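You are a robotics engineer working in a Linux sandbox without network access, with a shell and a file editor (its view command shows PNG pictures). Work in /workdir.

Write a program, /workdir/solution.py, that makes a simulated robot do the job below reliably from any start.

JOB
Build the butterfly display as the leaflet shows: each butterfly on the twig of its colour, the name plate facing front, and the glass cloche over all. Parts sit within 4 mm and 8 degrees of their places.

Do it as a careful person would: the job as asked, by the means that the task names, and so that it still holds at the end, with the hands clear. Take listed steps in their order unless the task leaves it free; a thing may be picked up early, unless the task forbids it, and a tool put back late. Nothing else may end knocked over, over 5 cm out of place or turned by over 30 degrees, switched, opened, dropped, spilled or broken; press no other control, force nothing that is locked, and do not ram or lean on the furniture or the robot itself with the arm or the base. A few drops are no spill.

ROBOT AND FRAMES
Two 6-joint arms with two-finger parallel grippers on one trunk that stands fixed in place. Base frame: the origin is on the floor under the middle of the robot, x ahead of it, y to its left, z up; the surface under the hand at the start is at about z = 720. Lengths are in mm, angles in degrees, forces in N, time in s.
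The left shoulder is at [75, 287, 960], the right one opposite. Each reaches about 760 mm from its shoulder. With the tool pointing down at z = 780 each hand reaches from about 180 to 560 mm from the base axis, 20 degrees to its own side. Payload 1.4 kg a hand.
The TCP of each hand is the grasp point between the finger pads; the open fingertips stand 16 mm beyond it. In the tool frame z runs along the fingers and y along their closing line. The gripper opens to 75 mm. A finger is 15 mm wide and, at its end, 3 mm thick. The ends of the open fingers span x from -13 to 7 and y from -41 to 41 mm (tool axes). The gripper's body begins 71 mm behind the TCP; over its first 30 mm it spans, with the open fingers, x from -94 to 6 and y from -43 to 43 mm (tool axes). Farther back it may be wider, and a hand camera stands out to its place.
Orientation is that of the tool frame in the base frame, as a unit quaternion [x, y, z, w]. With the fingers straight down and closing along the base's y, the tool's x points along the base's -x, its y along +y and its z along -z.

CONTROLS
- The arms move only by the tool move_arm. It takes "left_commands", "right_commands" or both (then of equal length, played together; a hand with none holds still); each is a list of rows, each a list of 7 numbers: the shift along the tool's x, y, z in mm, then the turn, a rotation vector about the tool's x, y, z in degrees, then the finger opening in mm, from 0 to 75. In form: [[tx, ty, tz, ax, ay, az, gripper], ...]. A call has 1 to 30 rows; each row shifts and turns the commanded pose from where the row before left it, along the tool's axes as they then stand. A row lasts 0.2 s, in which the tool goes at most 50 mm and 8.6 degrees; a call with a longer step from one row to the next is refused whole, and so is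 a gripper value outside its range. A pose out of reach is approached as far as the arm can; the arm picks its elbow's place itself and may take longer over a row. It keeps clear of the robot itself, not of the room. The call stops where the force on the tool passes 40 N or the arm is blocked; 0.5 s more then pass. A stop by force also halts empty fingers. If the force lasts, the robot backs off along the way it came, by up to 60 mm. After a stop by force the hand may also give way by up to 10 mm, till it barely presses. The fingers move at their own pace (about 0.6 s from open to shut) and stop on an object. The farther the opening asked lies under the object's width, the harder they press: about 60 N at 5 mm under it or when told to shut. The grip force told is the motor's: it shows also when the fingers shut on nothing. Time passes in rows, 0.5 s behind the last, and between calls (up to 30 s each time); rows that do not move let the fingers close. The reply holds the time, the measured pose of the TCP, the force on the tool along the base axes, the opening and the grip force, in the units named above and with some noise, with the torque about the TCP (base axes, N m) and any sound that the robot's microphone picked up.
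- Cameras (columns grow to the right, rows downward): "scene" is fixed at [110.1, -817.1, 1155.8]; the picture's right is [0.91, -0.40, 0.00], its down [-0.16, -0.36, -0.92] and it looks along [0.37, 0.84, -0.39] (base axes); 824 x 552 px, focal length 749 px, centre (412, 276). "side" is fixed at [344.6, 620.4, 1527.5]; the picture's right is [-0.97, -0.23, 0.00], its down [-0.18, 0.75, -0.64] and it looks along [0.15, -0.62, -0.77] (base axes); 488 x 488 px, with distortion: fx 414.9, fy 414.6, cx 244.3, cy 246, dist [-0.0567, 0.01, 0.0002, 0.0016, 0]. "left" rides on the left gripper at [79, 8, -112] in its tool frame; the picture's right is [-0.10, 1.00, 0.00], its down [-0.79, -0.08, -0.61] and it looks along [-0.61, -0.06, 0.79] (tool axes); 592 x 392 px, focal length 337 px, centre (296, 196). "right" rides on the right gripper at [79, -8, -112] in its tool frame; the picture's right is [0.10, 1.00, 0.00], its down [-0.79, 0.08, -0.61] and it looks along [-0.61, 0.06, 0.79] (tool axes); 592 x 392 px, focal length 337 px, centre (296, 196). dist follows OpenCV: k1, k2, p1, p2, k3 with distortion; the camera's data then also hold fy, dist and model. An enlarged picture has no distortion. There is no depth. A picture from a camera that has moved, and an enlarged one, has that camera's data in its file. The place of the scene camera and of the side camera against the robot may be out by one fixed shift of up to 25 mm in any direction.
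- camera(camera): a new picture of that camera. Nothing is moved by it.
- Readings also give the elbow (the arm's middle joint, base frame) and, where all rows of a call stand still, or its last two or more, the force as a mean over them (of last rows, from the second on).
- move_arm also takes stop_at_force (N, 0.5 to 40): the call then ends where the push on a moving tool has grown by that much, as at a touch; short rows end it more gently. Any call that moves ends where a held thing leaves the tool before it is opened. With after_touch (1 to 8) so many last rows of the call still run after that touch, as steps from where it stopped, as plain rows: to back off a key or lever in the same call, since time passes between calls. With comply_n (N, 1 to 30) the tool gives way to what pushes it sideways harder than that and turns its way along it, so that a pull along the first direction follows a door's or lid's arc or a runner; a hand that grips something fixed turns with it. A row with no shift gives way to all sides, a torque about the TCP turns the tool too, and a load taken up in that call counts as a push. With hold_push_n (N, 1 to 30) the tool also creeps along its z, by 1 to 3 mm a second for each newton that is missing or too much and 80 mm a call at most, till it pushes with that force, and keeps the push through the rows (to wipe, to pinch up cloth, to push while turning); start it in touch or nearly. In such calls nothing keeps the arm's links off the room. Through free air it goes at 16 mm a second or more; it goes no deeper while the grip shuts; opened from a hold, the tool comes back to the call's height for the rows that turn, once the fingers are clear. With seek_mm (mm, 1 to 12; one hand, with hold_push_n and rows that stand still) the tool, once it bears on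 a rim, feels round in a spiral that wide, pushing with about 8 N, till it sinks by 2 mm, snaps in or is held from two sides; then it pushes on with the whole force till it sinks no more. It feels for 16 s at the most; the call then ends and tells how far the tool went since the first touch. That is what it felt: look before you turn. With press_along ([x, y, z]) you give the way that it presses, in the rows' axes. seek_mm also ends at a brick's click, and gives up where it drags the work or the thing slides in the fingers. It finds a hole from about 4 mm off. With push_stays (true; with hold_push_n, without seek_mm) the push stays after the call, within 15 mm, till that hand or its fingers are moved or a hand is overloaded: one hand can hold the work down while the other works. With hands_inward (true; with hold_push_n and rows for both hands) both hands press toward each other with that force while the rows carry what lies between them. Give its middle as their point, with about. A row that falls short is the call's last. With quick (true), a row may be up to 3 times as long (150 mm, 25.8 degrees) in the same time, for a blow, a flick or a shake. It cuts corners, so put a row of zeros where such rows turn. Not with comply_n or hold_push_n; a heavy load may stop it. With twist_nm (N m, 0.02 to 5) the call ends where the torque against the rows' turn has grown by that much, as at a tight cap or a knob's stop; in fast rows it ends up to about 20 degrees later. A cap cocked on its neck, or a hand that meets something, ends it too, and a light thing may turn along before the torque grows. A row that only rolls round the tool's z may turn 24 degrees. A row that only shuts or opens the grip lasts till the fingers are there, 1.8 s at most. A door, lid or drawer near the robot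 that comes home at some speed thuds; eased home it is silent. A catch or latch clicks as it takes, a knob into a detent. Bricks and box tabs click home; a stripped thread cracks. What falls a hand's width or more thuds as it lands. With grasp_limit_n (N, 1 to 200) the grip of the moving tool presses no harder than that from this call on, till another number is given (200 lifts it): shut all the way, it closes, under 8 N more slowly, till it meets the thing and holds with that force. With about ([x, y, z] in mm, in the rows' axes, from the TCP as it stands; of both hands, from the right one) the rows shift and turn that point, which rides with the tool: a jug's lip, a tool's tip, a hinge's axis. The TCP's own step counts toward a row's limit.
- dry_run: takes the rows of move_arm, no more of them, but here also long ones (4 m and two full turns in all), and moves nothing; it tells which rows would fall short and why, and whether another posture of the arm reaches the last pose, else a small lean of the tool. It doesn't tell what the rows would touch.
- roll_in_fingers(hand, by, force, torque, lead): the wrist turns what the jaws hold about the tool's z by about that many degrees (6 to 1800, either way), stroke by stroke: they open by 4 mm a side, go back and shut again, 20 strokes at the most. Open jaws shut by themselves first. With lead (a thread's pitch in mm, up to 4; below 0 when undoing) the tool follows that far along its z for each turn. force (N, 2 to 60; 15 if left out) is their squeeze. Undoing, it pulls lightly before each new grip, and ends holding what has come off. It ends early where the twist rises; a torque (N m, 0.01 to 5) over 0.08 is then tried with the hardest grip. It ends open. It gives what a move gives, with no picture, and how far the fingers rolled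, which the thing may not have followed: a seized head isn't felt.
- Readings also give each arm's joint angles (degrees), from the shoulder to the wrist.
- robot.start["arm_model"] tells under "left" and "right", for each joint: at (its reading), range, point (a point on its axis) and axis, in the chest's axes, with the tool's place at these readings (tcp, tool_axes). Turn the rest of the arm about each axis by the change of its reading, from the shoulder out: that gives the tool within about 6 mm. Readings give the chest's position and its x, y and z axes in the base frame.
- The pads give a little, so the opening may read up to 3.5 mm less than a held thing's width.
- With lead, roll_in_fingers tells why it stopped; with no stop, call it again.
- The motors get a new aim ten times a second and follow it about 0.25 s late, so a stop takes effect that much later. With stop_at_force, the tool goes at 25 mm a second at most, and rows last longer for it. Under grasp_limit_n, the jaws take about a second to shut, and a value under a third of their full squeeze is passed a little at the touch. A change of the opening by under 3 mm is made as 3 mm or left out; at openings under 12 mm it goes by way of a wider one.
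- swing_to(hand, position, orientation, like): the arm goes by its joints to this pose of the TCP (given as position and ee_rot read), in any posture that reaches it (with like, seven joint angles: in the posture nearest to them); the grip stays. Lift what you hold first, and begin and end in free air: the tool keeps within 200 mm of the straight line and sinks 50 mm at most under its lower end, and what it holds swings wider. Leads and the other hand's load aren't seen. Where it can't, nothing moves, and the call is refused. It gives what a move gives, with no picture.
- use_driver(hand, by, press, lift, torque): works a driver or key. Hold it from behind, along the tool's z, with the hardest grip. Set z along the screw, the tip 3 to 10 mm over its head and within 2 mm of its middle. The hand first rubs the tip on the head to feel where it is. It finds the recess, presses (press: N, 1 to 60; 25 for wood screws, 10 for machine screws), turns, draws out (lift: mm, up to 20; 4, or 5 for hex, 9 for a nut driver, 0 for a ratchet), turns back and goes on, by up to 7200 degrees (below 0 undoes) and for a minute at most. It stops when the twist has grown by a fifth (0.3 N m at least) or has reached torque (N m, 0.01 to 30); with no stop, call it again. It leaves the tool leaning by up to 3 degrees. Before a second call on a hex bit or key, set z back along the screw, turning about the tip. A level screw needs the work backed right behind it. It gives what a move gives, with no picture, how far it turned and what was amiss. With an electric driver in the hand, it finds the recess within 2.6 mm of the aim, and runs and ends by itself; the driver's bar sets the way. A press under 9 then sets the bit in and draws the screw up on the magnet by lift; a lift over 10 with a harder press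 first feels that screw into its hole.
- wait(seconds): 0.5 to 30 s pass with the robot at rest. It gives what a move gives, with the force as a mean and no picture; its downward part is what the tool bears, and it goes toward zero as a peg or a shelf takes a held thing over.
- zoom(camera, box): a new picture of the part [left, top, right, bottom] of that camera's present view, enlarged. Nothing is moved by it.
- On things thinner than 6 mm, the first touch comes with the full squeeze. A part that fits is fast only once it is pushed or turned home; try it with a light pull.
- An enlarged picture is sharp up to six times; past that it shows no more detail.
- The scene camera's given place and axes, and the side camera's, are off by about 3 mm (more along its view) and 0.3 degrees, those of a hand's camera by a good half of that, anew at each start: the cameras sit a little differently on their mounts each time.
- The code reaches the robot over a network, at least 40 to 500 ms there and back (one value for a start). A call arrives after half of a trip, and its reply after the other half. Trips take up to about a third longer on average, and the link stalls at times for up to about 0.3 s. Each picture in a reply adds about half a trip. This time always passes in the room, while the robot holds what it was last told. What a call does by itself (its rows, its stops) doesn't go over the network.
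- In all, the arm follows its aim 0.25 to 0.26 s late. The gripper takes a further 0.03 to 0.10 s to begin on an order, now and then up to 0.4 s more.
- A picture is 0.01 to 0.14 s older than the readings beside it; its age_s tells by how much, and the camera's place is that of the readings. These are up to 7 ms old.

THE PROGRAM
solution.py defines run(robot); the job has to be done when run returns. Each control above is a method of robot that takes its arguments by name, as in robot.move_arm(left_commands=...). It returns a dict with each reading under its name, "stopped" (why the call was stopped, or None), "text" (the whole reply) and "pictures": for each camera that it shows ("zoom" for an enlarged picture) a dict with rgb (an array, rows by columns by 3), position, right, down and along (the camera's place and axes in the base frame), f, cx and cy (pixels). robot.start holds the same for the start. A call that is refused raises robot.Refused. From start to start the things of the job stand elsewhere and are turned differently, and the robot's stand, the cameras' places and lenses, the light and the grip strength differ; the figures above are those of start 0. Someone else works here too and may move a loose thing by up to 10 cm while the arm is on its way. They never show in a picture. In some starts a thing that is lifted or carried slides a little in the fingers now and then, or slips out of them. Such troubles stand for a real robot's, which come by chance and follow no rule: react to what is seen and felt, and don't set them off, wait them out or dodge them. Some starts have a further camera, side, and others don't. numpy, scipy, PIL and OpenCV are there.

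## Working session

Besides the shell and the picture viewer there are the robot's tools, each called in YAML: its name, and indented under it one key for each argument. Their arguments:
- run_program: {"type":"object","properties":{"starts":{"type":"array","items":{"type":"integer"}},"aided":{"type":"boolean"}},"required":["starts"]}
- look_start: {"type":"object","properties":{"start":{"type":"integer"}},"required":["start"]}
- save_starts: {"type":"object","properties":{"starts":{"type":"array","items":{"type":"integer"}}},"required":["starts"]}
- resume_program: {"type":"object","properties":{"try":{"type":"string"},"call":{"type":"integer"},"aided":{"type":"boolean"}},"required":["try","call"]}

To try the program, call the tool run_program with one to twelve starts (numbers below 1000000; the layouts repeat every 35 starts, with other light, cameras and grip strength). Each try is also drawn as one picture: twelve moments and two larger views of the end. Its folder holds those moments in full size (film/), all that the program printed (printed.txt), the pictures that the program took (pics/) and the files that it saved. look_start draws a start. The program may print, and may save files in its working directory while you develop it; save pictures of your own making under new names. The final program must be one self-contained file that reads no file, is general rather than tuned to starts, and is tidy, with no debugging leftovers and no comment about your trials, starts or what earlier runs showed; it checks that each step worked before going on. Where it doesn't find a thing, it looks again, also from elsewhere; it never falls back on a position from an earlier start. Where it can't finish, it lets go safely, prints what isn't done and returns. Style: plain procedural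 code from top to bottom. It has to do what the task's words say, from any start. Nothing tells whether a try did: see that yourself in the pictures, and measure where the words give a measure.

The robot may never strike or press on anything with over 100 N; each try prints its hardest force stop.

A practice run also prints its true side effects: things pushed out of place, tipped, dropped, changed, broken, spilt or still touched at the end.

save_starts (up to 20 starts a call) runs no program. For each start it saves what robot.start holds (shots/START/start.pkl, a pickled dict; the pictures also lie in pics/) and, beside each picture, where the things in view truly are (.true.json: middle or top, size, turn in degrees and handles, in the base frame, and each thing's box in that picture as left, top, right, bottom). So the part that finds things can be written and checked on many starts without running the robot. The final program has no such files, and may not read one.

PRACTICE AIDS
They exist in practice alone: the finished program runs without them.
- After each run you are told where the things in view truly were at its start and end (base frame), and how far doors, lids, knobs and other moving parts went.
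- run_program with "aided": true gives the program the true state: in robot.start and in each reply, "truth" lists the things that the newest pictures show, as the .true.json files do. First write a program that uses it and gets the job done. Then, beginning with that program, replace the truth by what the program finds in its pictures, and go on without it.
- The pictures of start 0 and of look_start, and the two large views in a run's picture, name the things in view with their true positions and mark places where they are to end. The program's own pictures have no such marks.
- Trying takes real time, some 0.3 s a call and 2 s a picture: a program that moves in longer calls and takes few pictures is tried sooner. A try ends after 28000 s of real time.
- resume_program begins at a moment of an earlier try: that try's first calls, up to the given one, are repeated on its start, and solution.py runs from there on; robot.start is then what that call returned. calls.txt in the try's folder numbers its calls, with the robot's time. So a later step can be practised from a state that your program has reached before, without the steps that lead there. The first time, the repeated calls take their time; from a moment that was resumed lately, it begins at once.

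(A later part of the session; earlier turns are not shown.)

```bash
cd /workdir && cat src/f_finding.py src/g_planning.py
```

```text
# ----------------------------------------------------------------- finding

BUTTERFLIES = [colour + " butterfly" for colour in (*LOWER_SLEEVES, *UPPER_SLEEVES)]
KEY_COLOURS = {"lower branch": ("green", "blue", "orange"), "upper branch": ("purple", "teal", "pink"),
               "toadstool": ("red",), "snail": ("shell",), "fir cone": ("brown",), "name plate": ("gold",),
               **{name: (name.split()[0], "brown") for name in BUTTERFLIES}}
LEFT_PLACES = [(60, 180), (-130, 190), (-140, 380), (-40, 480)]
RIGHT_PLACES = [(-110, -30), (0, -170), (-50, -330)]
FRONT = np.array([-1.0, 0.0, 0.0])
HOLDERS = {"name plate": shift([(-140, 0, -31)]),
           **dict.fromkeys(BUTTERFLIES, shift([(x, y + step, -31.4) for x, y in RACKS for step in (-75, 0, 75)]))}
ATTITUDES = frame(Rotation.random(900, 0).as_matrix())
UPRIGHTS = spin(2, np.arange(0, 360, 10.0))


def middle_of(name, pose):
    return apply(pose, SHAPES[name]["middle"])


def in_sight(picture, points, blockers=()):
    seen = inside(picture, project(picture, points))
    seen[seen] = ~hidden(picture["pose"][:3, 3], points[seen], [*picture["blockers"], *blockers])
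    return seen


def height_over_floor(name, poses):
    corners = SHAPES[name]["hull"]["corners"] @ np.swapaxes(poses[..., :3, :3], -1, -2) + poses[..., None, :3, 3]
    return (corners[..., 2] - floor_under(corners)).min(axis=-1)


def glimpses(pictures, colour, size, blockers):
    """Points at which patches of a colour, about size mm across, line up in the pictures."""
    heights, lines = np.arange(-42, 150, 2.0), []
    for picture in pictures:
        eye = picture["pose"][:3, 3]
        for ray, area in zip(*blobs(picture, colour, (0.3 * size / eye[2]) ** 2)):
            if ray[2] < -0.3 and area < (2 * size / eye[2]) ** 2:
                lines.append(eye + np.outer((heights - eye[2]) / ray[2], ray))
    if not lines:
        return []
    points = np.concatenate(lines[:300])
    agreed, count = np.zeros(len(points)), np.full(len(points), 1.0)
    for picture in pictures:
        pixels, seen = project(picture, points)[None], in_sight(picture, points)
        blur = int(0.25 * size * picture["f"] / picture["pose"][2, 3])
        near, wide = (sample(likeness(picture, colour, each), pixels)[0] for each in (blur, 6 * blur + 3))
        agreed, count = agreed + seen * (near - wide), count + seen
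    scores = (agreed / count * (np.abs(points[:, 0] + 10) < 260) * (np.abs(points[:, 1]) < 650)
              * ((points[:, 2] < 45) | (norm(points[:, :2]) < 110)))
    chosen = []
    for index in np.argsort(-scores)[:1500]:
        point = points[index]
        if scores[index] > 0.1 and len(chosen) < 4 and all(norm(point - each) > size for each in chosen):
            if all(norm(apply(pose, SHAPES[name]["cloud"]) - point).min() > 6 for name, pose in blockers.items()):
                chosen.append(point)
    return chosen


def rating_of(pictures, body, blockers):
    """From 0 to 1, how well the pictures bear out a fitted body's outline and each of its colours."""
    spot_sets = [spots_in_sight(picture, body["name"], body["pose"], blockers) for picture in pictures]
    tallies = colour_tallies(pictures, spot_sets, body["pose"][None], 0.5)
    shares = [(max(agreed[0], 0) + 3) / (seen[0] + 5) for colour, (agreed, seen) in tallies.items()
              if colour not in FAINT] or [0.6]
    return np.sqrt(np.exp(np.mean(np.log(shares))) * body["support"])


def match(cell, pictures, name, pose, doubt, host=None):
    """Fits a part near a pose to the pictures, and with it the thing that it goes on.

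    Gives the part's pose and a rating from 0 to 1.
    """
    blockers, fits = standing_pieces(cell, [name]), []
    for start in (pose, search(pictures, name, [pose], doubt, blockers)[0]):
        bodies = [dict(name=name, pose=start, doubt=doubt)]
        if host:
            bodies.append(dict(name=host, pose=cell["poses"][host], doubt=(1, 0.3 if host == "base" else 1.5)))
        cameras, _ = fit_edges(pictures, bodies, standing_pieces(cell, [name, host]), slack=(0.9, 0.15))
        views = [dict(picture, pose=camera) for picture, camera in zip(pictures, cameras)]
        fits.append((rating_of(views, bodies[0], blockers), bodies))
    rating, bodies = max(fits, key=lambda fit: fit[0])
    if host and bodies[1]["support"] > 0.3:
        cell["poses"][host] = bodies[1]["pose"]
    return bodies[0]["pose"], rating


def follow_leads(cell, pictures, name, leads):
    """The poses that (point, seed poses) leads come to, with their ratings, best first."""
    found = []
    for point, seeds in leads:
        views = [picture for picture in pictures if in_sight(picture, point[None])[0]]
        views = sorted(views, key=lambda view: norm(view["pose"][:3, 3] - point))[:4]
        heights = height_over_floor(name, seeds)
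        seeds = seeds[(heights > -8) & ((heights < 20) | (norm(point[:2]) < 110))]
        if len(seeds) and views:
            doubt = (2, 8) if len(seeds) > 1 else (1, 2)
            found.append((*search(views, name, seeds, doubt, rounds=5, count=160), views))
    found = sorted(found, key=lambda guess: -guess[1])[:4]
    return sorted((match(cell, views, name, pose, (2, 6)) for pose, _, views in found), key=lambda guess: -guess[1])


def guesses(cell, pictures, name):
    """Poses that a part may have anywhere in these pictures, with their ratings, best first."""
    found = follow_leads(cell, pictures, name, [(middle_of(name, pose), pose[None]) for pose in HOLDERS.get(name, ())])
    known = {other: pose for other, pose in cell["poses"].items() if other not in (name, "cloche")}
    for colour in KEY_COLOURS[name]:
        if found and found[0][1] > 0.68:
            break
        corners = np.concatenate([piece["corners"] for piece in SHAPES[name]["pieces"] if piece["colour"] == colour])
        key, size = (corners.min(axis=0) + corners.max(axis=0)) / 2, min(np.ptp(corners, axis=0).max(), 25)
        leads = [(point, shift(point) @ turns @ shift(-key))
                 for point in glimpses(pictures, colour, size, known) for turns in (UPRIGHTS, ATTITUDES)]
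        found = sorted(found + follow_leads(cell, pictures, name, leads), key=lambda guess: -guess[1])
    return found


def cloche_guess(pictures):
    """The pose of the cloche upright on the tray, found by its rim, and its rating."""
    places = shift(sheet((-150, 150, TRAY), (330, 0, 0), (0, 380, 0), 4))
    scores = colour_scores(pictures, [SPOTS["cloche"]] * len(pictures), places, 3)
    pose, _ = search(pictures, "cloche", places[np.argsort(-scores)[:25]], (2, 2, 0.5, 0, 0, 0))
    return pose, colour_scores(pictures, [SPOTS["cloche"]] * len(pictures), pose[None], 0)[0]


def nearer_arm(cell, point):
    return min(cell["arms"].values(), key=lambda arm: norm(apply(arm["mount"], SHOULDER[arm["hand"]]) - point))


def survey(cell, places, count, side=np.zeros(3)):
    """Wide pictures of these places on the table."""
    pictures = []
    for place in places:
        point = np.r_[place, -20.0]
        pictures += look_at(cell, nearer_arm(cell, point), point, 150, count, (340, 400), side)
    return pictures


def take_stock(cell):
    """Looks over the tray and notes where each part lies."""
    pictures = survey(cell, LEFT_PLACES, 2)
    pose, rating = cloche_guess(pictures)
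    if rating > 0.2:
        cell["poses"]["cloche"] = pose
    travel(cell, cell["arms"]["left"], REST)
    pictures += survey(cell, RIGHT_PLACES, 2, FRONT)
    for name in sorted(KEY_COLOURS, key=lambda name: name in RINGS):
        for pose, rating in guesses(cell, pictures, name)[:1]:
            if rating > 0.55:
                cell["poses"][name] = pose


def inspect(cell, name, pose):
    """Looks closely at a place where a part should be; tells whether it is there."""
    point = middle_of(name, pose)
    side = pose[:3, :3] @ FRONT * (name in HOLDERS)
    pictures = look_at(cell, nearer_arm(cell, point), point, SHAPES[name]["radius"] + 25, 2, (200, 250, 320),
                       -side if side[2] < -0.4 else side)
    found = match(cell, pictures, name, pose, (2, 5))
    if found[1] < 0.7:
        found = max([found] + guesses(cell, pictures, name), key=lambda guess: guess[1])
    if found[1] > 0.55:
        cell["poses"][name] = found[0]
    return found[1] > 0.55


def locate(cell, name):
    """Makes sure where a part lies: where it was last seen, else round there, else anywhere."""
    rounds = [LEFT_PLACES + RIGHT_PLACES]
    if name in cell["poses"]:
        last = cell["poses"].pop(name)
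        if inspect(cell, name, last):
            return
        rounds.insert(0, [last[:2, 3]])
    for places in rounds:
        for pose, rating in guesses(cell, survey(cell, places, 3), name)[:2]:
            if rating > 0.3 and inspect(cell, name, pose):
                return
    raise Trouble("it was not found")


# ---------------------------------------------------------------- planning

def grips_for(*holds):
    """Ways to hold a part, from (height on its axis, width, fingertips' reach past it, cost, headings)."""
    rows = [(height, width, bite, cost + abs(pitch) / 15, yaw, pitch)
            for height, width, bite, cost, headings in holds
            for yaw in headings for pitch in range(-90, 91, 10 if len(headings) > 8 else 5)]
    height, width, bite, cost, yaw, pitch = np.array(rows, float).T
    tools = frame(position=np.outer(height, UP)) @ pointing(yaw, pitch) @ frame(position=np.outer(bite - 16, UP))
    return dict(tools=tools, widths=width, costs=cost)


AROUND = range(0, 360, 10)
GRIPS = {
    "fir cone": grips_for((23, 20.6, 6, 0, AROUND)),
    "toadstool": grips_for((33, 25, 6, 0, AROUND)),
    "snail": grips_for((20, 20, 5, 0, AROUND)),
    "name plate": grips_for((22, 5, 5, 0, (90, -90))),
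    "lower branch": grips_for((52, 27, 8, 0, AROUND)),
    "upper branch": grips_for((64, 12.2, 5, 0, AROUND), (47, 19, 5, 2, AROUND)),
    "cloche": grips_for((201, 26, 8, 0, AROUND)),
    **dict.fromkeys(BUTTERFLIES, grips_for((17.5, 12, 4, 0, (90, -90)),
                                           (17.5, 12, 4, 2, (78, 102, -78, -102, 0, 180)))),
}
# what each part sits on, where on that, and how deep it goes in
SEATS = {
    **{name: ("base", shift(*at, -8), 8) for name, at in RINGS.items()},
    "name plate": ("base", shift(SLOT_X, 0, -8), 8),
    "lower branch": ("base", shift(TRUNK_X, 0, -12), 12),
    "upper branch": ("lower branch", shift(0, 0, 52), 12),
    **{colour + " butterfly": (host, shift(*polar(radius, angle), top - 12), 12)
       for host, sleeves in (("lower branch", LOWER_SLEEVES), ("upper branch", UPPER_SLEEVES))
       for colour, (radius, angle, top) in sleeves.items()},
    "cloche": ("base", shift(0, 0, -12), 12),
}
ROUND = (*RINGS, "cloche")
RESTING = {"lower branch": spin(1, 35), **dict.fromkeys(("upper branch", *RINGS), np.eye(4))}
HAND_CORNERS = np.concatenate([apply(place, piece["corners"]) for piece, place in hand_pieces(40)[4:]]
                              + [apply(place, piece["corners"]) for piece, place in hand_pieces(40)[:4]])
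BACK_OFF, LIFT, SPARE_OPENING = 45.0, 35.0, 14.0


def seat_of(cell, name):
    host, place, _ = SEATS[name]
    return cell["poses"][host] @ place


def rooms(cell, name, poses):
    """Joint room for each pose, hand and grip: at the part, backed off from it and lifted."""
    tools = poses[:, None] @ GRIPS[name]["tools"]
    lift = shift(0, 0, 190 if name == "cloche" else LIFT)
    stages = np.array([tools, tools @ shift(0, 0, -BACK_OFF), lift @ tools])
    lowest = (tools[..., 2, :3] @ HAND_CORNERS.T).min(axis=-1) + tools[..., 2, 3]
    room = np.stack([joint_room(rough_joints(arm, stages)).min(axis=0) for arm in cell["arms"].values()], axis=1)
    return np.where(lowest[:, None] > TABLE, room, -99)


def gap_at(arm, name, pose, grip, cloud):
    """The least gap round the open hand on its way to a part, and round the shut hand on it."""
    tool, width = pose @ GRIPS[name]["tools"][grip], GRIPS[name]["widths"][grip]
    own = apply(pose, SHAPES[name]["cloud"])
    own = np.c_[own, np.zeros(len(own))][np.argsort(-own[:, 2])].T
    if clearance([(piece, tool @ place) for piece, place in hand_pieces(width + 2)], own, 1, False) < 0.1:
        return -9
    gap = 6.0
    for back in (0, BACK_OFF / 3, BACK_OFF):
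        pieces = arm_pieces(arm, motor_joints(arm, tool @ shift(0, 0, -back)), width + SPARE_OPENING)
        gap = min(gap, clearance(pieces, cloud, 6), clearance(pieces, own, 6, False))
        if gap < 0:
            break
    return gap


def rocked(pose, yaws, tilts, yaw_cost):
    """A butterfly's pose turned on its pin and tipped toward the robot, with the costs."""
    yaw, tilt = (grid.ravel() for grid in np.meshgrid(yaws, tilts))
    tipped = shift(0, 0, 10) @ spin(1, -tilt) @ shift(0, 0, -10)
    return shift(pose[:3, 3]) @ tipped @ frame(pose[:3, :3]) @ spin(2, yaw), yaw_cost * np.abs(yaw) + 1.5 * tilt


def starts_for(name, pose):
    """The poses that the grip may be aimed at, with their costs."""
    if name in BUTTERFLIES and tilt_of(pose) < 15:
        return rocked(pose, (0, -10, 10), (0, 4), 0.3)
    return pose[None], np.zeros(1)


def ends_for(name, seat):
    """The poses in which a part may go into its seat, with their costs."""
    if name in BUTTERFLIES:
        return rocked(seat, (0, -3, 3), (0, 2), 0.8)
    poses = seat @ UPRIGHTS if name in ROUND else seat[None]
    return poses, np.zeros(len(poses))


def merits_of(cell, name, poses, costs):
    room = rooms(cell, name, poses)
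    return np.where(room > 1, np.minimum(room, 12) - 12, -999) - costs[:, None, None]


def best_move(cell, name, starts, ends, cloud, patience=1500):
    """The best hand and grip to take a part from one of its starts to one of its ends, or None."""
    poses, gaps, best = (starts[0], ends[0]), {}, None
    merits = merits_of(cell, name, *starts)[:, None] + merits_of(cell, name, *ends) - GRIPS[name]["costs"]
    for index in np.argsort(-merits, axis=None):
        *choice, side, grip = np.unravel_index(index, merits.shape)
        merit = merits.flat[index]
        if merit < (best["merit"] + 0.5 if best else -99) or len(gaps) > (patience / 10 if best else patience):
            break
        for stage, which in enumerate(choice):
            if (stage, which, side, grip) not in gaps:
                gaps[stage, which, side, grip] = gap_at(cell["arms"][HANDS[side]], name, poses[stage][which], grip, cloud)
            gap = gaps[stage, which, side, grip]
            merit -= 0.5 * (6 - gap) ** 2 if gap > 1 else 999
            if gap <= 1:
                break
        if merit > (best["merit"] if best else -99):
            best = dict(merit=merit, hand=HANDS[side], grip=grip, start=poses[0][choice[0]], end=poses[1][choice[1]])
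    return best


def stopovers(cell, name, cloud):
    """Free places and stable attitudes in which a part can be set down, to be gripped anew."""
    attitudes = [frame(cell["poses"][name][:3, :3])]
    if name in RESTING:
        attitudes.append(RESTING[name])
    spots = sheet((-130, -480, 0), (240, 0, 0), (0, 980, 0), 20)
    spots = spots[np.argsort(norm(spots - middle_of(name, cell["poses"][name])))]
    low, found = cloud[:, cloud[2] < 60], []
    for attitude, yaw in itertools.product(attitudes, range(0, 360, 30)):
        pose, taken = spin(2, yaw) @ attitude @ shift(-SHAPES[name]["middle"]), []
        for spot in spots:
            if len(taken) < 4 and all(norm(spot - other) > 90 for other in taken):
                placed = shift(spot) @ pose
                placed = shift(0, 0, -height_over_floor(name, placed)) @ placed
                if (np.ptp(floor_under(apply(placed, SHAPES[name]["hull"]["corners"]))) == 0
                        and clearance([(SHAPES[name]["hull"], placed)], low, 6, False) >= 6):
                    taken.append(spot)
                    found.append(placed)
    return np.array(found)


def plan(cell, name):
    """The next move of a part: into its seat, or to a stopover if no one grip will do."""
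    cloud = obstacles(cell, cell["arms"]["left"], [name], other_arm=False)
    starts, ends = starts_for(name, cell["poses"][name]), ends_for(name, seat_of(cell, name))
    direct = best_move(cell, name, starts, ends, cloud)
    if direct and (direct["merit"] > -22 or name not in RESTING):
        return dict(direct, final=True)
    stops = stopovers(cell, name, cloud)
    if len(stops):
        at_stops = merits_of(cell, name, stops, np.zeros(len(stops)))
        first, second = ((at_stops + merits_of(cell, name, *side).max(axis=0) - GRIPS[name]["costs"]).max(axis=(1, 2))
                         for side in (starts, ends))
        for index in np.argsort(-first - np.maximum(second, -60) + RANDOM.random(len(stops)))[:25]:
            stop = stops[index][None], np.zeros(1)
            there = best_move(cell, name, starts, stop, cloud, 150)
            if there and (second[index] < -60 or best_move(cell, name, stop, ends, cloud, 150)):
                return dict(there, final=False)
    if direct:
        return dict(direct, final=True)
    raise Trouble("no grip reaches both the part and its seat")
```

```bash
cd /workdir && cat src/h_handling.py src/z_main.py build.py dev_tail.py lg.sh sh.py ed_.py devlib.py
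```

```text
# ---------------------------------------------------------------- handling

HOVER = 12.0


def held_pose(arm):
    return tool_of(arm) @ arm["held"]


def check_hold(arm):
    if arm["width"] < arm["expected"] - 4.5 or arm["width"] > arm["expected"] + 5:
        raise Trouble("it is not held properly")


def take(cell, arm, name, move):
    """Grips a part as planned, with last looks on the way, and lifts it."""
    pose, grip = cell["poses"][name], GRIPS[name]["tools"][move["grip"]]
    aim, width = inv(pose) @ move["start"], GRIPS[name]["widths"][move["grip"]]
    arm["opening"] = width + SPARE_OPENING
    travel(cell, arm, motor_joints(arm, pose @ aim @ grip @ shift(0, 0, -BACK_OFF)))
    for back in (BACK_OFF, 20):
        settle(cell, arm, pose @ aim @ grip @ shift(0, 0, -back), 2.5)
        picture = photograph(cell, arm, middle_of(name, pose), SHAPES[name]["radius"] + 8)
        pose, rating = match(cell, [picture], name, pose, (1.5, 2))
        if rating < 0.3:
            raise Trouble("it is no longer where it was")
    cell["poses"][name] = pose
    settle(cell, arm, pose @ aim @ grip @ shift(0, 0, -7), 1.5, 2)
    settle(cell, arm, pose @ aim @ grip, 1.0)
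    held = inv(tool_of(arm)) @ pose @ aim
    set_fingers(cell, arm, 0.0, grasp_limit_n=40)
    arm.update(holds=name, held=held, expected=width)
    cell["poses"].pop(name)
    check_hold(arm)
    tool = tool_of(arm)
    for height, speed in ((16, 0.15), (LIFT, 0.4)):
        nudge(cell, arm, shift(0, 0, height) @ tool, speed=speed)
    check_hold(arm)


def watch(cell, arm, points):
    """Brings the other hand's camera to where it sees these points from the side."""
    watcher, middle = cell["arms"][OTHER[arm["hand"]]], points.mean(axis=0)
    joints, eyes = viewpoints(watcher, middle, (230, 280, 340, 420), (0, 12, 24, 34, 44, 54))
    blockers = standing_pieces(cell) + arm_pieces(arm, arm["joints"], arm["width"])
    blockers += placed_pieces(arm["holds"], held_pose(arm))
    blind = np.mean([hidden(point, eyes, blockers) for point in points], axis=0)
    own = unit((tool_of(arm) @ arm["camera"])[:3, 3] - middle)
    costs = (60 * blind + 25 * (unit(eyes - middle) @ own) ** 2 + norm(eyes - middle) / 25
             + 10 * unit(eyes - middle)[:, 2] + np.abs(joints - watcher["joints"]).max(axis=1) / 15)
    go_to_best(cell, watcher, joints, costs, 35)


def line_up(cell, arm, host, place, entry):
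    """Brings the held part over a place on a host, as both cameras see it; gives the goal."""
    name = arm["holds"]
    goal = cell["poses"][host] @ place
    travel(cell, arm, motor_joints(arm, shift(0, 0, entry + HOVER + 8) @ goal @ inv(arm["held"])))
    check_hold(arm)
    settle(cell, arm, shift(0, 0, entry + HOVER) @ goal @ inv(arm["held"]), 2.5, 2)
    watch(cell, arm, np.r_[apply(goal, ring(4, entry + 1, sides=5)),
                           apply(held_pose(arm), [(0, 0, -1), (0, 0, -5)])])
    for index in range(5):
        point = (middle_of(name, held_pose(arm)) + goal[:3, 3]) / 2
        pictures = [photograph(cell, each, point, SHAPES[name]["radius"] + 25) for each in cell["arms"].values()]
        pose, rating = match(cell, pictures, name, held_pose(arm), (2, 5) if index == 0 else (1, 2), host)
        if rating < 0.3:
            raise Trouble("it does not sit in the fingers as expected")
        change = inv(held_pose(arm)) @ pose
        arm["held"] = inv(tool_of(arm)) @ pose
        goal = cell["poses"][host] @ place
        if index and norm(change[:3, 3]) < 1 and norm(turn_of(change)[:2]) < 1.5:
            break
        settle(cell, arm, shift(0, 0, entry + 5) @ goal @ inv(arm["held"]), 1.2, 4)
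    return goal


def sink(cell, arm, goal, entry):
    """Lowers the held part into its hole."""
    def offset():
        return held_pose(arm)[:3, 3] - goal[:3, 3]

    def aim(height, share=1.0):
        nudge(cell, arm, shift(0, 0, height) @ goal @ inv(arm["held"]), share, 0.1)
        log("  aim", height, offset(), turn_of(held_pose(arm) @ inv(goal)), _D["reply"][arm["hand"] + "_contact_force"])

    for attempt in range(4):
        for _ in range(10):
            if norm(offset()[:2]) < 0.5 and offset()[2] < entry + 3:
                break
            aim(entry + 1.5, 0.7)
        aim(entry - 4)
        if offset()[2] > entry - 2:
            aim(entry - 4)
        if offset()[2] < entry - 2:
            aim(0)
            aim(-1)
            aim(-2)
            return
        aim(entry + 4)
    raise Trouble("it does not go in")


def let_go(cell, arm):
    """Opens the fingers a little and backs the hand off along them."""
    cell["poses"][arm["holds"]] = held_pose(arm)
    arm["holds"] = None
    set_fingers(cell, arm, arm["expected"] + SPARE_OPENING - 2)
    tool = tool_of(arm)
    for back, speed in ((14, 0.15), (BACK_OFF, 0.4)):
        nudge(cell, arm, tool @ shift(0, 0, -back), speed=speed)


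def off_seat(cell, name):
    """By how many mm and degrees a part is off its seat."""
    error = inv(seat_of(cell, name)) @ cell["poses"][name]
    angle = tilt_of(error) if name in ROUND else norm(turn_of(error))
    return norm(error[:3, 3]), angle


def install(cell, name):
    """Puts one part in its seat."""
    host, _, depth = SEATS[name]
    for _ in range(6):
        locate(cell, name)
        move = plan(cell, name)
        arm = cell["arms"][move["hand"]]
        take(cell, arm, name, move)
        if move["final"]:
            goal = line_up(cell, arm, host, inv(cell["poses"][host]) @ move["end"], depth)
            sink(cell, arm, goal, depth)
        else:
            goal = line_up(cell, arm, "base", inv(cell["poses"]["base"]) @ move["end"], 0)
            settle(cell, arm, shift(0, 0, -1) @ goal @ inv(arm["held"]), 1, 3)
        let_go(cell, arm)
        if move["final"]:
            point = middle_of(name, cell["poses"][name])
            pictures = [photograph(cell, each, point, SHAPES[name]["radius"] + 25) for each in cell["arms"].values()]
            cell["poses"][name], rating = match(cell, pictures, name, cell["poses"][name], (1.5, 3), host)
            log("SEATED", name, off_seat(cell, name), rating)
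            return


# -------------------------------------------------------------------- job

STEPS = (("fir cone", "snail", "toadstool", "name plate"),
         ("lower branch",),
         ("blue butterfly", "white butterfly", "green butterfly", "orange butterfly"),
         ("upper branch",),
         ("pink butterfly", "yellow butterfly", "purple butterfly", "teal butterfly", "red butterfly"))


def prepare(cell):
    for arm in cell["arms"].values():
        follow(cell, arm, [arm["joints"], REST])
    find_base(cell)
    for hand in HANDS[::-1]:
        calibrate(cell, cell["arms"][hand])
        travel(cell, cell["arms"][hand], REST)
    take_stock(cell)


def run(robot):
    cell = dict(robot=robot, poses={}, done=[], arms={hand: new_arm(robot.start, hand) for hand in HANDS})
    prepare(cell)
    for step in STEPS:
        for name in step:
            if name not in cell["done"]:
                install(cell, name)
                cell["done"].append(name)
# build.py [final] [resume RUN START CALL]
import glob,sys,base64
s=''.join(open(f).read() for f in sorted(glob.glob('/workdir/src/*.py')))
if 'final' not in sys.argv:
    extra=open('/workdir/dev_extra.py').read()
    if 'resume' in sys.argv:
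        r,st,c=map(int,sys.argv[sys.argv.index('resume')+1:][:3])
        f=glob.glob(f'/workdir/runs/{r:03d}_start{st}*/cp{c:04d}.pkl')[0]
        extra+=f'\nimport base64\ndef prepare(cell):\n    cell.update(_pk.loads(base64.b64decode({base64.b64encode(open(f,"rb").read())!r}))); _D["calls"]={c}; _D["cell"]=cell\n'
        extra+='def new_arm(*a): return None\n'
    s+=open('/workdir/dev_tail.py').read().replace('exec(open("/workdir/dev_extra.py").read())',extra)
open('/workdir/solution.py','w').write(s); print(len(s.split('\n')),'lines')


# ======================================================= development logging
import pickle as _pk, time as _tm, traceback as _tb, os as _os
np.set_printoptions(precision=2, suppress=True, linewidth=200)
_D = dict(n=0, calls=0, t0=_tm.time(), time=0, cell=None)
_LOG = open("log.txt", "w", buffering=1)
def log(*a): print("[%d %.0fs]" % (_D["calls"], _D["time"]), *a, file=_LOG)
def _show(pose): return np.r_[pose[:3, 3], turn_of(pose)]
class _Proxy:
    def __init__(s, r): s.r = r; s.start = r.start; s.Refused = r.Refused
    def __getattr__(s, name):
        def f(**k):
            r = getattr(s.r, name)(**k); _D["calls"] += 1; _D["reply"] = r; _D["time"] = r.get("time", _D["time"])
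            if name == "move_arm":
                h = "left" if "left_commands" in k else "right"
                _D.setdefault("moves", []).append((_D["calls"], h, k, {a: b for a, b in r.items() if a != "pictures"}, _D["cell"]["arms"][h]["command"].copy()))
                odd = [l for l in r["text"].split("\n") if ":" not in l or any(w in l.lower() for w in ("reach", "short", "sound", "heard", "thud", "click", "seek", "felt"))]
                if r["stopped"] or odd: log("   !", h, r["stopped"], odd)
            return r
        return f
_PIECES = {id(p): i for i, p in enumerate([*FINGERS[-1], *FINGERS[1], *PALM, *ARM_PIECES.values()])}
_photograph = photograph
def photograph(cell, arm, point, radius):
    p = _photograph(cell, arm, point, radius); p["n"] = _D["calls"]; shot = _D["reply"]["pictures"]["zoom"]
    cv2.imwrite("p%04d.png" % p["n"], shot["rgb"][:, :, ::-1])
    _pk.dump(dict(shot={a: b for a, b in shot.items() if a != "rgb"}, pose=p["pose"], hand=arm["hand"], point=point, radius=radius, arms=cell["arms"], poses=cell["poses"],
                  blockers=[(_PIECES[id(a)], b) for a, b in p["blockers"]]), open("p%04d.pkl" % p["n"], "wb"))
    return p
def _trace(name, fmt):
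    g = globals().get(name)
    if g is None: return
    def f(*a, **k):
        t = _tm.time()
        try: r = g(*a, **k)
        except Trouble as e: log(name, "TROUBLE", e); raise
        try: log(name, fmt(r, *a, **k), "(%.1fs)" % (_tm.time() - t))
        except Exception as e: log(name, "fmt error", repr(e))
        return r
    globals()[name] = f
def _fit_text(r, pictures, bodies, *a, **k):
    _D.setdefault("fits", []).append((_D["calls"], [p.get("n") for p in pictures], [dict(b) for b in bodies], r[0]))
    return "#%d %s " % (len(_D["fits"]) - 1, [p.get("n") for p in pictures]) + " ".join("%s %s s%.2f" % (b["name"], _show(b["pose"]), b["support"]) for b in bodies)
_fit_edges = fit_edges
def fit_edges(pictures, bodies, *a, **k):
    r = _fit_edges(pictures, bodies, *a, **k); _D["fit"] = _fit_text(r, pictures, bodies); return r
def _match_text(r, cell, pictures, name, pose, doubt, host=None):
    k = len(_D["fits"]) - 1; k -= not np.allclose(_D["fits"][k][2][0]["pose"], r[0]); f = _D["fits"][k]
    return "#%d %s %s %s d%s r%.2f s%s" % (k, f[1], name, _show(r[0]).round(1), np.r_[r[0][:3, 3] - pose[:3, 3], turn_of(r[0] @ inv(pose))].round(1), r[1], np.array([b["support"] for b in f[2]]))
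_match = match
_trace("match", _match_text)
_guesses, _loud = guesses, match
def guesses(cell, pictures, name):
    global match
    match = _match
    try: g = _guesses(cell, pictures, name)
    finally: match = _loud
    log("guesses", name, np.array([x[1] for x in g]), (middle_of(name, g[0][0]).round(), "tilt %.0f" % tilt_of(g[0][0])) if g else None); return g
def _grip_text(name, g):
    T = GRIPS[name]["tools"][g]; y = heading(T[:, 1]) - 90; d = spin(2, -y) @ T
    return "z%.0f y%.0f p%.0f" % ((T @ [0, 0, 11, 1])[2], wrap(y), np.degrees(np.arctan2(d[0, 2], -d[2, 2])))
_trace("plan", lambda m, cell, name: "%s merit %.0f %s %s final %s start%s end%s" % (name, m["merit"], m["hand"], _grip_text(name, m["grip"]), m["final"], turn_of(m["start"] @ inv(cell["poses"][name])).round(), _show(m["end"]).round()))
_trace("take", lambda r, cell, arm, name, move: "width %.1f" % arm["width"])
_install = install
def install(cell, name):
    _pk.dump({k: v for k, v in cell.items() if k != "robot"}, open("cp%04d.pkl" % _D["calls"], "wb")); log("=====", name)
    return _install(cell, name)
_trace("calibrate", lambda r, cell, arm: (arm["hand"], arm["offsets"], _show(arm["mount"]), _show(inv(arm["lens"]) @ arm["camera"])))
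_new_arm = new_arm
_send = send
def send(cell, *a, **k):
    _D["cell"] = cell
    return _send(cell, *a, **k)
exec(open("/workdir/dev_extra.py").read())
_run = run
def run(robot):
    try: _run(_Proxy(robot))
    except Exception: log(_tb.format_exc()); print(_tb.format_exc().strip().split("\n")[-1])
    finally:
        _pk.dump({k: _D.get(k) for k in ("fits", "moves")}, open("log.pkl", "wb"))
        print("calls", _D["calls"], "robot time %.0f" % _D["time"], "real %.0f" % (_tm.time() - _D["t0"]))
# lg.sh RUN START FROMPATTERN
sed -n "/${3:-calibrate}/,\$p" runs/$(printf %03d $1)_start$2/log.txt | grep -v "^  \|^Trace" | sed 's/np.float64//g; s/array//g; s/  */ /g; s/\([0-9]\.[0-9][0-9]\)[0-9]*/\1/g; s/\[ /[/g; s/ \]/]/g; s/ butterfly//g; s/ ([0-9.]*s)$//' | cut -c1-${W:-190}
# sh.py RUN START items...   item = #fit  or picture number
import sys
from devlib import *
r=(int(sys.argv[1]),int(sys.argv[2])); L=pickle.load(open(rundir(r)+'/log.pkl','rb')); out=[]; W=int(os.environ.get('W',592)); COLS=int(os.environ.get('C',3))
for it in sys.argv[3:]:
    if it[0]=='f':
        call,ns,bodies,cams=L['fits'][int(it[1:])]
        for n,cam in zip(ns,cams):
            p=pic(r,n); I=draw(p,bodies,(),1,cam) if not os.environ.get('RAW') else draw(p,[]); out.append((I,f'{it} p{n} {p["hand"]}'))
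    else: p=pic(r,int(it)); out.append((draw(p,[]),f'p{it} {p["hand"]}'))
ims=[]
for I,t in out:
    I=cv2.resize(I,(W,W*392//592),interpolation=cv2.INTER_AREA if W<592 else cv2.INTER_CUBIC); cv2.putText(I,t,(4,14),0,.5,(0,255,255),1); ims.append(I)
while len(ims)%COLS: ims.append(ims[0]*0)
cv2.imwrite('/workdir/v/a.png',np.vstack([np.hstack(ims[i:i+COLS]) for i in range(0,len(ims),COLS)]))
def sub(f,a,b,n=1):
    f='/workdir/'+f if not f.startswith('/') else f
    s=open(f).read(); assert s.count(a)>=1,(f,a); open(f,'w').write(s.replace(a,b) if n==0 else s.replace(a,b,n))
A,B,C,D,E_,F,G,H,Z=['src/'+x+'.py' for x in 'a_geometry b_shapes c_vision d_motion e_looking f_finding g_planning h_handling z_main'.split()]
def func(f,name,text):
    import re
    f='/workdir/'+f; s=open(f).read(); a=s.index('def '+name+'('); m=re.search(r'\n\n\n(?=\S)',s[a:]); b=a+m.start() if m else len(s.rstrip('\n'))
    open(f,'w').write(s[:a]+text.strip('\n')+s[b:])
# development helpers on top of the production modules
import glob,pickle,time,sys,os
sys.path.insert(0,'/workdir')
for f in sorted(glob.glob('/workdir/src/*.py')): exec(compile(open(f).read(),f,'exec'))
from mont import mont
np.set_printoptions(precision=2,suppress=True,linewidth=170)
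def draw(picture,bodies,blockers=(),scale=1,cam=None,crop=None):
    p=dict(picture); p['pose']=picture['pose'] if cam is None else cam
    I=np.clip(p['rgb'][:,:,::-1]**.75*255,0,255).astype('u1'); I=cv2.resize(I,None,fx=scale,fy=scale,interpolation=cv2.INTER_CUBIC)
    for b in bodies:
        oth=[x for o in bodies if o is not b for x in placed_pieces(o['name'],o['pose'])]
        X=outline(p,b['name'],b['pose'],oth+list(blockers))[0]
        for u in (project(p,apply(b['pose'],X))+.5)*scale-.5: cv2.circle(I,tuple((u*4).astype(int)),4,(255,255,0),-1,cv2.LINE_AA,2)
    return I
def old(run):
    import meas
    out={}
    for n,p in meas.loadc(run).items():
        if p['cam'] not in HANDS: continue
        w=p['last'][p['cam']+'_width']
        out[n]=lambda p=p,w=w:picture_from(dict(p,rgb=meas.img(p)),p['T'],np.ones(3),[(a,p['tool'][p['cam']]@b) for a,b in hand_pieces(w)[:8]])
    return out
def show(pose): return np.r_[pose[:3,3],turn_of(pose)]
_ALL=[*FINGERS[-1],*FINGERS[1],*PALM,*ARM_PIECES.values()]
def rundir(r): return glob.glob(f'/workdir/runs/{r:03d}_*')[0] if isinstance(r,int) else f'/workdir/runs/{r[0]:03d}_start{r[1]}'
def numbers(r): return sorted(int(f[-8:-4]) for f in glob.glob(rundir(r)+'/p0*.pkl'))
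def meta(r,n): return pickle.load(open(f'{rundir(r)}/p{n:04d}.pkl','rb'))
def pic(r,n,balance=None):
    m=meta(r,n); rgb=cv2.imread(f'{rundir(r)}/p{n:04d}.png')[:,:,::-1]
    p=picture_from(dict(m['shot'],rgb=rgb),m['pose'],m['arms'][m['hand']]['balance'] if balance is None else balance,[(_ALL[i],b) for i,b in m['blockers']]); p.update(n=n,hand=m['hand']); return p
```

```bash
cd /workdir && cat layouts.py ev.py && python3 layouts.py | cut -c1-230 | head -40
```

```text
import json,glob,numpy as np
def truth(n):
    out={}
    for f in sorted(glob.glob(f'/workdir/shots/{n}/pics/*.true.json')):
        d=json.load(open(f))
        for t in (d if isinstance(d,list) else d.get('things',d)): out[t['name']]=t
    return out
def table(n):
    T=truth(n); b=T['round cloche base']; a=np.radians(b['yaw']+90); c,s=np.cos(a),np.sin(a)
    out={}
    for k,t in T.items():
        d=np.array(t['centre'])-[b['centre'][0],b['centre'][1],765]
        out[k]=(np.array([c*d[0]+s*d[1],-s*d[0]+c*d[1],d[2]]),(t['yaw']-b['yaw']+180)%360-180,t['tilt'])
    return b,out
if __name__=='__main__':
    for n in range(25):
        b,o=table(n); s=f"{n:2d} B{b['centre'][0]:.0f},{b['centre'][1]:.0f},{b['yaw']+90:.0f}"
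        for k in ('lower branch','upper branch','fir cone','toadstool','snail shell'):
            if k in o: p,y,t=o[k]; s+=f" |{k[0]} {p[0]:.0f},{p[1]:.0f},{p[2]:.0f} y{y:.0f} t{t}"
            else: s+=f" |{k[0]} -"
        ex=[k for k in o if 'cloche' in k and 'base' not in k]
        print(s,[(o[k][0].round()) for k in ex])
from devlib import *
import layouts
NM={'snail':'snail shell','name plate':'butterfly name plate'}
def bal(r,hand):
    M=[]
    for n in numbers(r)[4:-12]:
        p=pic(r,n)
        if p['hand']==hand:
            pts=np.r_[ring(55,0),ring(25,0)]; pts=pts[in_sight(p,pts)]
            M.append(np.median(sample(p['rgb'],project(p,pts)[None])[0],axis=0))
    return np.array([.37,.42,.215])/np.median(M,0)
def err(s,name,pose):
    t=layouts.table(s)[1].get(NM.get(name,name))
    if t is None: return '?'
    return f"d{(middle_of(name,pose)-t[0]).round()} tilt {tilt_of(pose):.0f}/{t[2]} yaw {heading(pose[:,0]):.0f}/{t[1]:.0f}"
if __name__=='__main__':
  for r in [(11,1),(12,2),(12,7),(12,11),(12,13),(12,15),(12,18)]:
    cell=dict(poses=dict(base=np.eye(4),tray=np.eye(4)))
    b=bal(r,'left'); P=[pic(r,n,b) for n in numbers(r)[-12:-6]]
    for name in ('lower branch','upper branch','toadstool','snail','fir cone'):
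        t=time.time(); G=guesses(cell,P,name)
        print(r[1],name,'%.1fs'%(time.time()-t),np.array([g[1] for g in G]),err(r[1],name,G[0][0]) if G else None)
        if G and G[0][1]>.4: cell['poses'][name]=G[0][0]
 0 B496,-50,0 |l -68,191,0 y0 t0 |u -160,176,-1 y18 t0 |f -148,335,-14 y-127 t0 |t -133,444,-15 y-90 t0 |s -61,317,-21 y33 t0 []
 1 B523,-104,1 |l 9,173,-17 y-6 t36 |u 117,188,-1 y-134 t0 |f -142,416,-14 y-25 t0 |t -142,353,-15 y-177 t0 |s -70,267,-21 y-145 t0 []
 2 B512,-90,1 |l -70,189,0 y0 t0 |u 124,176,-1 y-82 t0 |f -127,286,-14 y94 t0 |t -70,341,-27 y-12 t76 |s -68,458,-30 y119 t0 []
 3 B522,0,0 |l -69,190,0 y0 t0 |u 72,180,3 y0 t0 |f -128,458,-23 y-27 t0 |t -140,328,-15 y32 t0 |s -17,465,-30 y72 t0 []
 4 B479,-51,-2 |l -69,191,0 y0 t0 |u 72,180,3 y0 t0 |f -68,389,-14 y-155 t0 |t -148,315,-15 y-82 t0 |s -46,513,-34 y127 t90 []
 5 B522,0,0 |l -69,190,0 y0 t0 |u 72,180,3 y0 t0 |f -44,480,-23 y141 t0 |t -73,378,-15 y-121 t0 |s 8,216,-21 y6 t0 []
 6 B522,50,0 |l -42,168,-11 y-96 t35 |u 72,180,3 y0 t0 |f -69,482,-23 y-61 t0 |t -58,331,-15 y83 t0 |s -151,320,-21 y-24 t0 []
 7 B419,-159,0 |l -69,190,0 y0 t0 |u 20,206,-1 y-148 t0 |f -144,287,-14 y46 t0 |t -139,405,-15 y-57 t0 |s -77,481,-30 y19 t0 []
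 8 B464,-59,1 |l -192,178,-24 y-158 t52 |u 42,182,-1 y-140 t0 |f -94,478,-23 y-100 t0 |t 8,470,-24 y-128 t0 |s -52,344,-21 y97 t0 []
 9 B431,-158,0 |l -69,190,0 y0 t0 |u 39,185,-1 y0 t0 |f -132,433,-14 y160 t0 |t -62,306,-15 y0 t0 |s -91,483,-30 y148 t0 []
10 B522,0,0 |l -32,177,-11 y-121 t35 |u 72,180,3 y0 t0 |f -114,473,-23 y129 t0 |t -151,297,-15 y-99 t0 |s -38,465,-30 y141 t0 []
11 B477,-49,-1 |l -162,165,-19 y-124 t43 |u 120,188,-1 y-34 t0 |f 8,222,-14 y-14 t0 |t -201,314,-25 y132 t156 |s -97,439,-21 y169 t0 []
12 B518,-60,0 |l -142,218,-11 y110 t36 |u 19,193,-1 y126 t0 |f -44,487,-23 y86 t0 |t -139,415,-15 y102 t0 |s -144,285,-21 y128 t0 []
13 B466,-101,0 |l -46,167,-12 y-89 t32 |u 137,177,-10 y118 t50 |f -135,260,-14 y-66 t0 |t 14,478,-24 y-61 t0 |s -140,411,-21 y-81 t0 []
14 B422,-100,0 |l -69,190,0 y0 t0 |u 138,196,-1 y-14 t0 |f -148,225,-14 y-122 t0 |t -96,527,-36 y-77 t76 |s -73,280,-21 y-87 t0 []
15 B472,-100,0 |l -55,205,-11 y-176 t35 |u -160,203,-1 y-175 t0 |f -54,331,-26 y15 t90 |t -151,389,-15 y-73 t0 |s -137,309,-21 y80 t0 []
16 B478,-54,0 |l -69,190,0 y0 t0 |u 72,180,3 y0 t0 |f -139,460,-23 y117 t0 |t -140,251,-15 y162 t0 |s -102,470,-30 y78 t0 []
17 B522,0,0 |l -135,172,-15 y6 t33 |u 119,180,-1 y-41 t0 |f -145,342,-14 y110 t0 |t -11,484,-24 y-155 t0 |s -25,208,-21 y35 t0 []
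18 B563,-52,1 |l 4,180,-6 y1 t92 |u -161,282,-1 y2 t0 |f -27,476,-23 y-19 t0 |t 17,469,-24 y-23 t0 |s -71,359,-21 y168 t0 []
19 B475,-57,-2 |l -68,191,0 y0 t0 |u 74,180,3 y0 t0 |f -148,305,-14 y2 t0 |t -138,397,-15 y-86 t0 |s -61,364,-21 y-108 t0 []
20 B472,-100,0 |l -115,191,-4 y31 t2 |u 124,173,-1 y-160 t0 |f -53,364,-14 y-86 t0 |t -112,481,-24 y-67 t0 |s 8,213,-21 y-9 t0 []
21 B481,-42,0 |l -189,174,-22 y-171 t47 |u 23,174,-9 y96 t47 |f -81,225,-14 y-152 t0 |t -58,325,-15 y-155 t0 |s -92,478,-34 y-98 t90 []
22 B472,-100,0 |l -167,226,-19 y120 t43 |u 127,189,-1 y136 t0 |f -33,468,-23 y-139 t0 |t -40,242,-15 y174 t0 |s -199,304,-34 y-177 t90 []
23 B469,-42,-1 |l -160,152,-6 y14 t93 |u 39,186,-1 y-15 t0 |f -148,481,-23 y56 t0 |t -64,459,-24 y56 t0 |s -139,281,-21 y118 t0 []
24 B472,-100,0 |l -151,147,-17 y-85 t37 |u 20,171,-11 y-149 t58 |f 193,231,-35 y-180 t90 |t -142,438,-15 y-58 t0 |s -148,329,-21 y-32 t0 []
```

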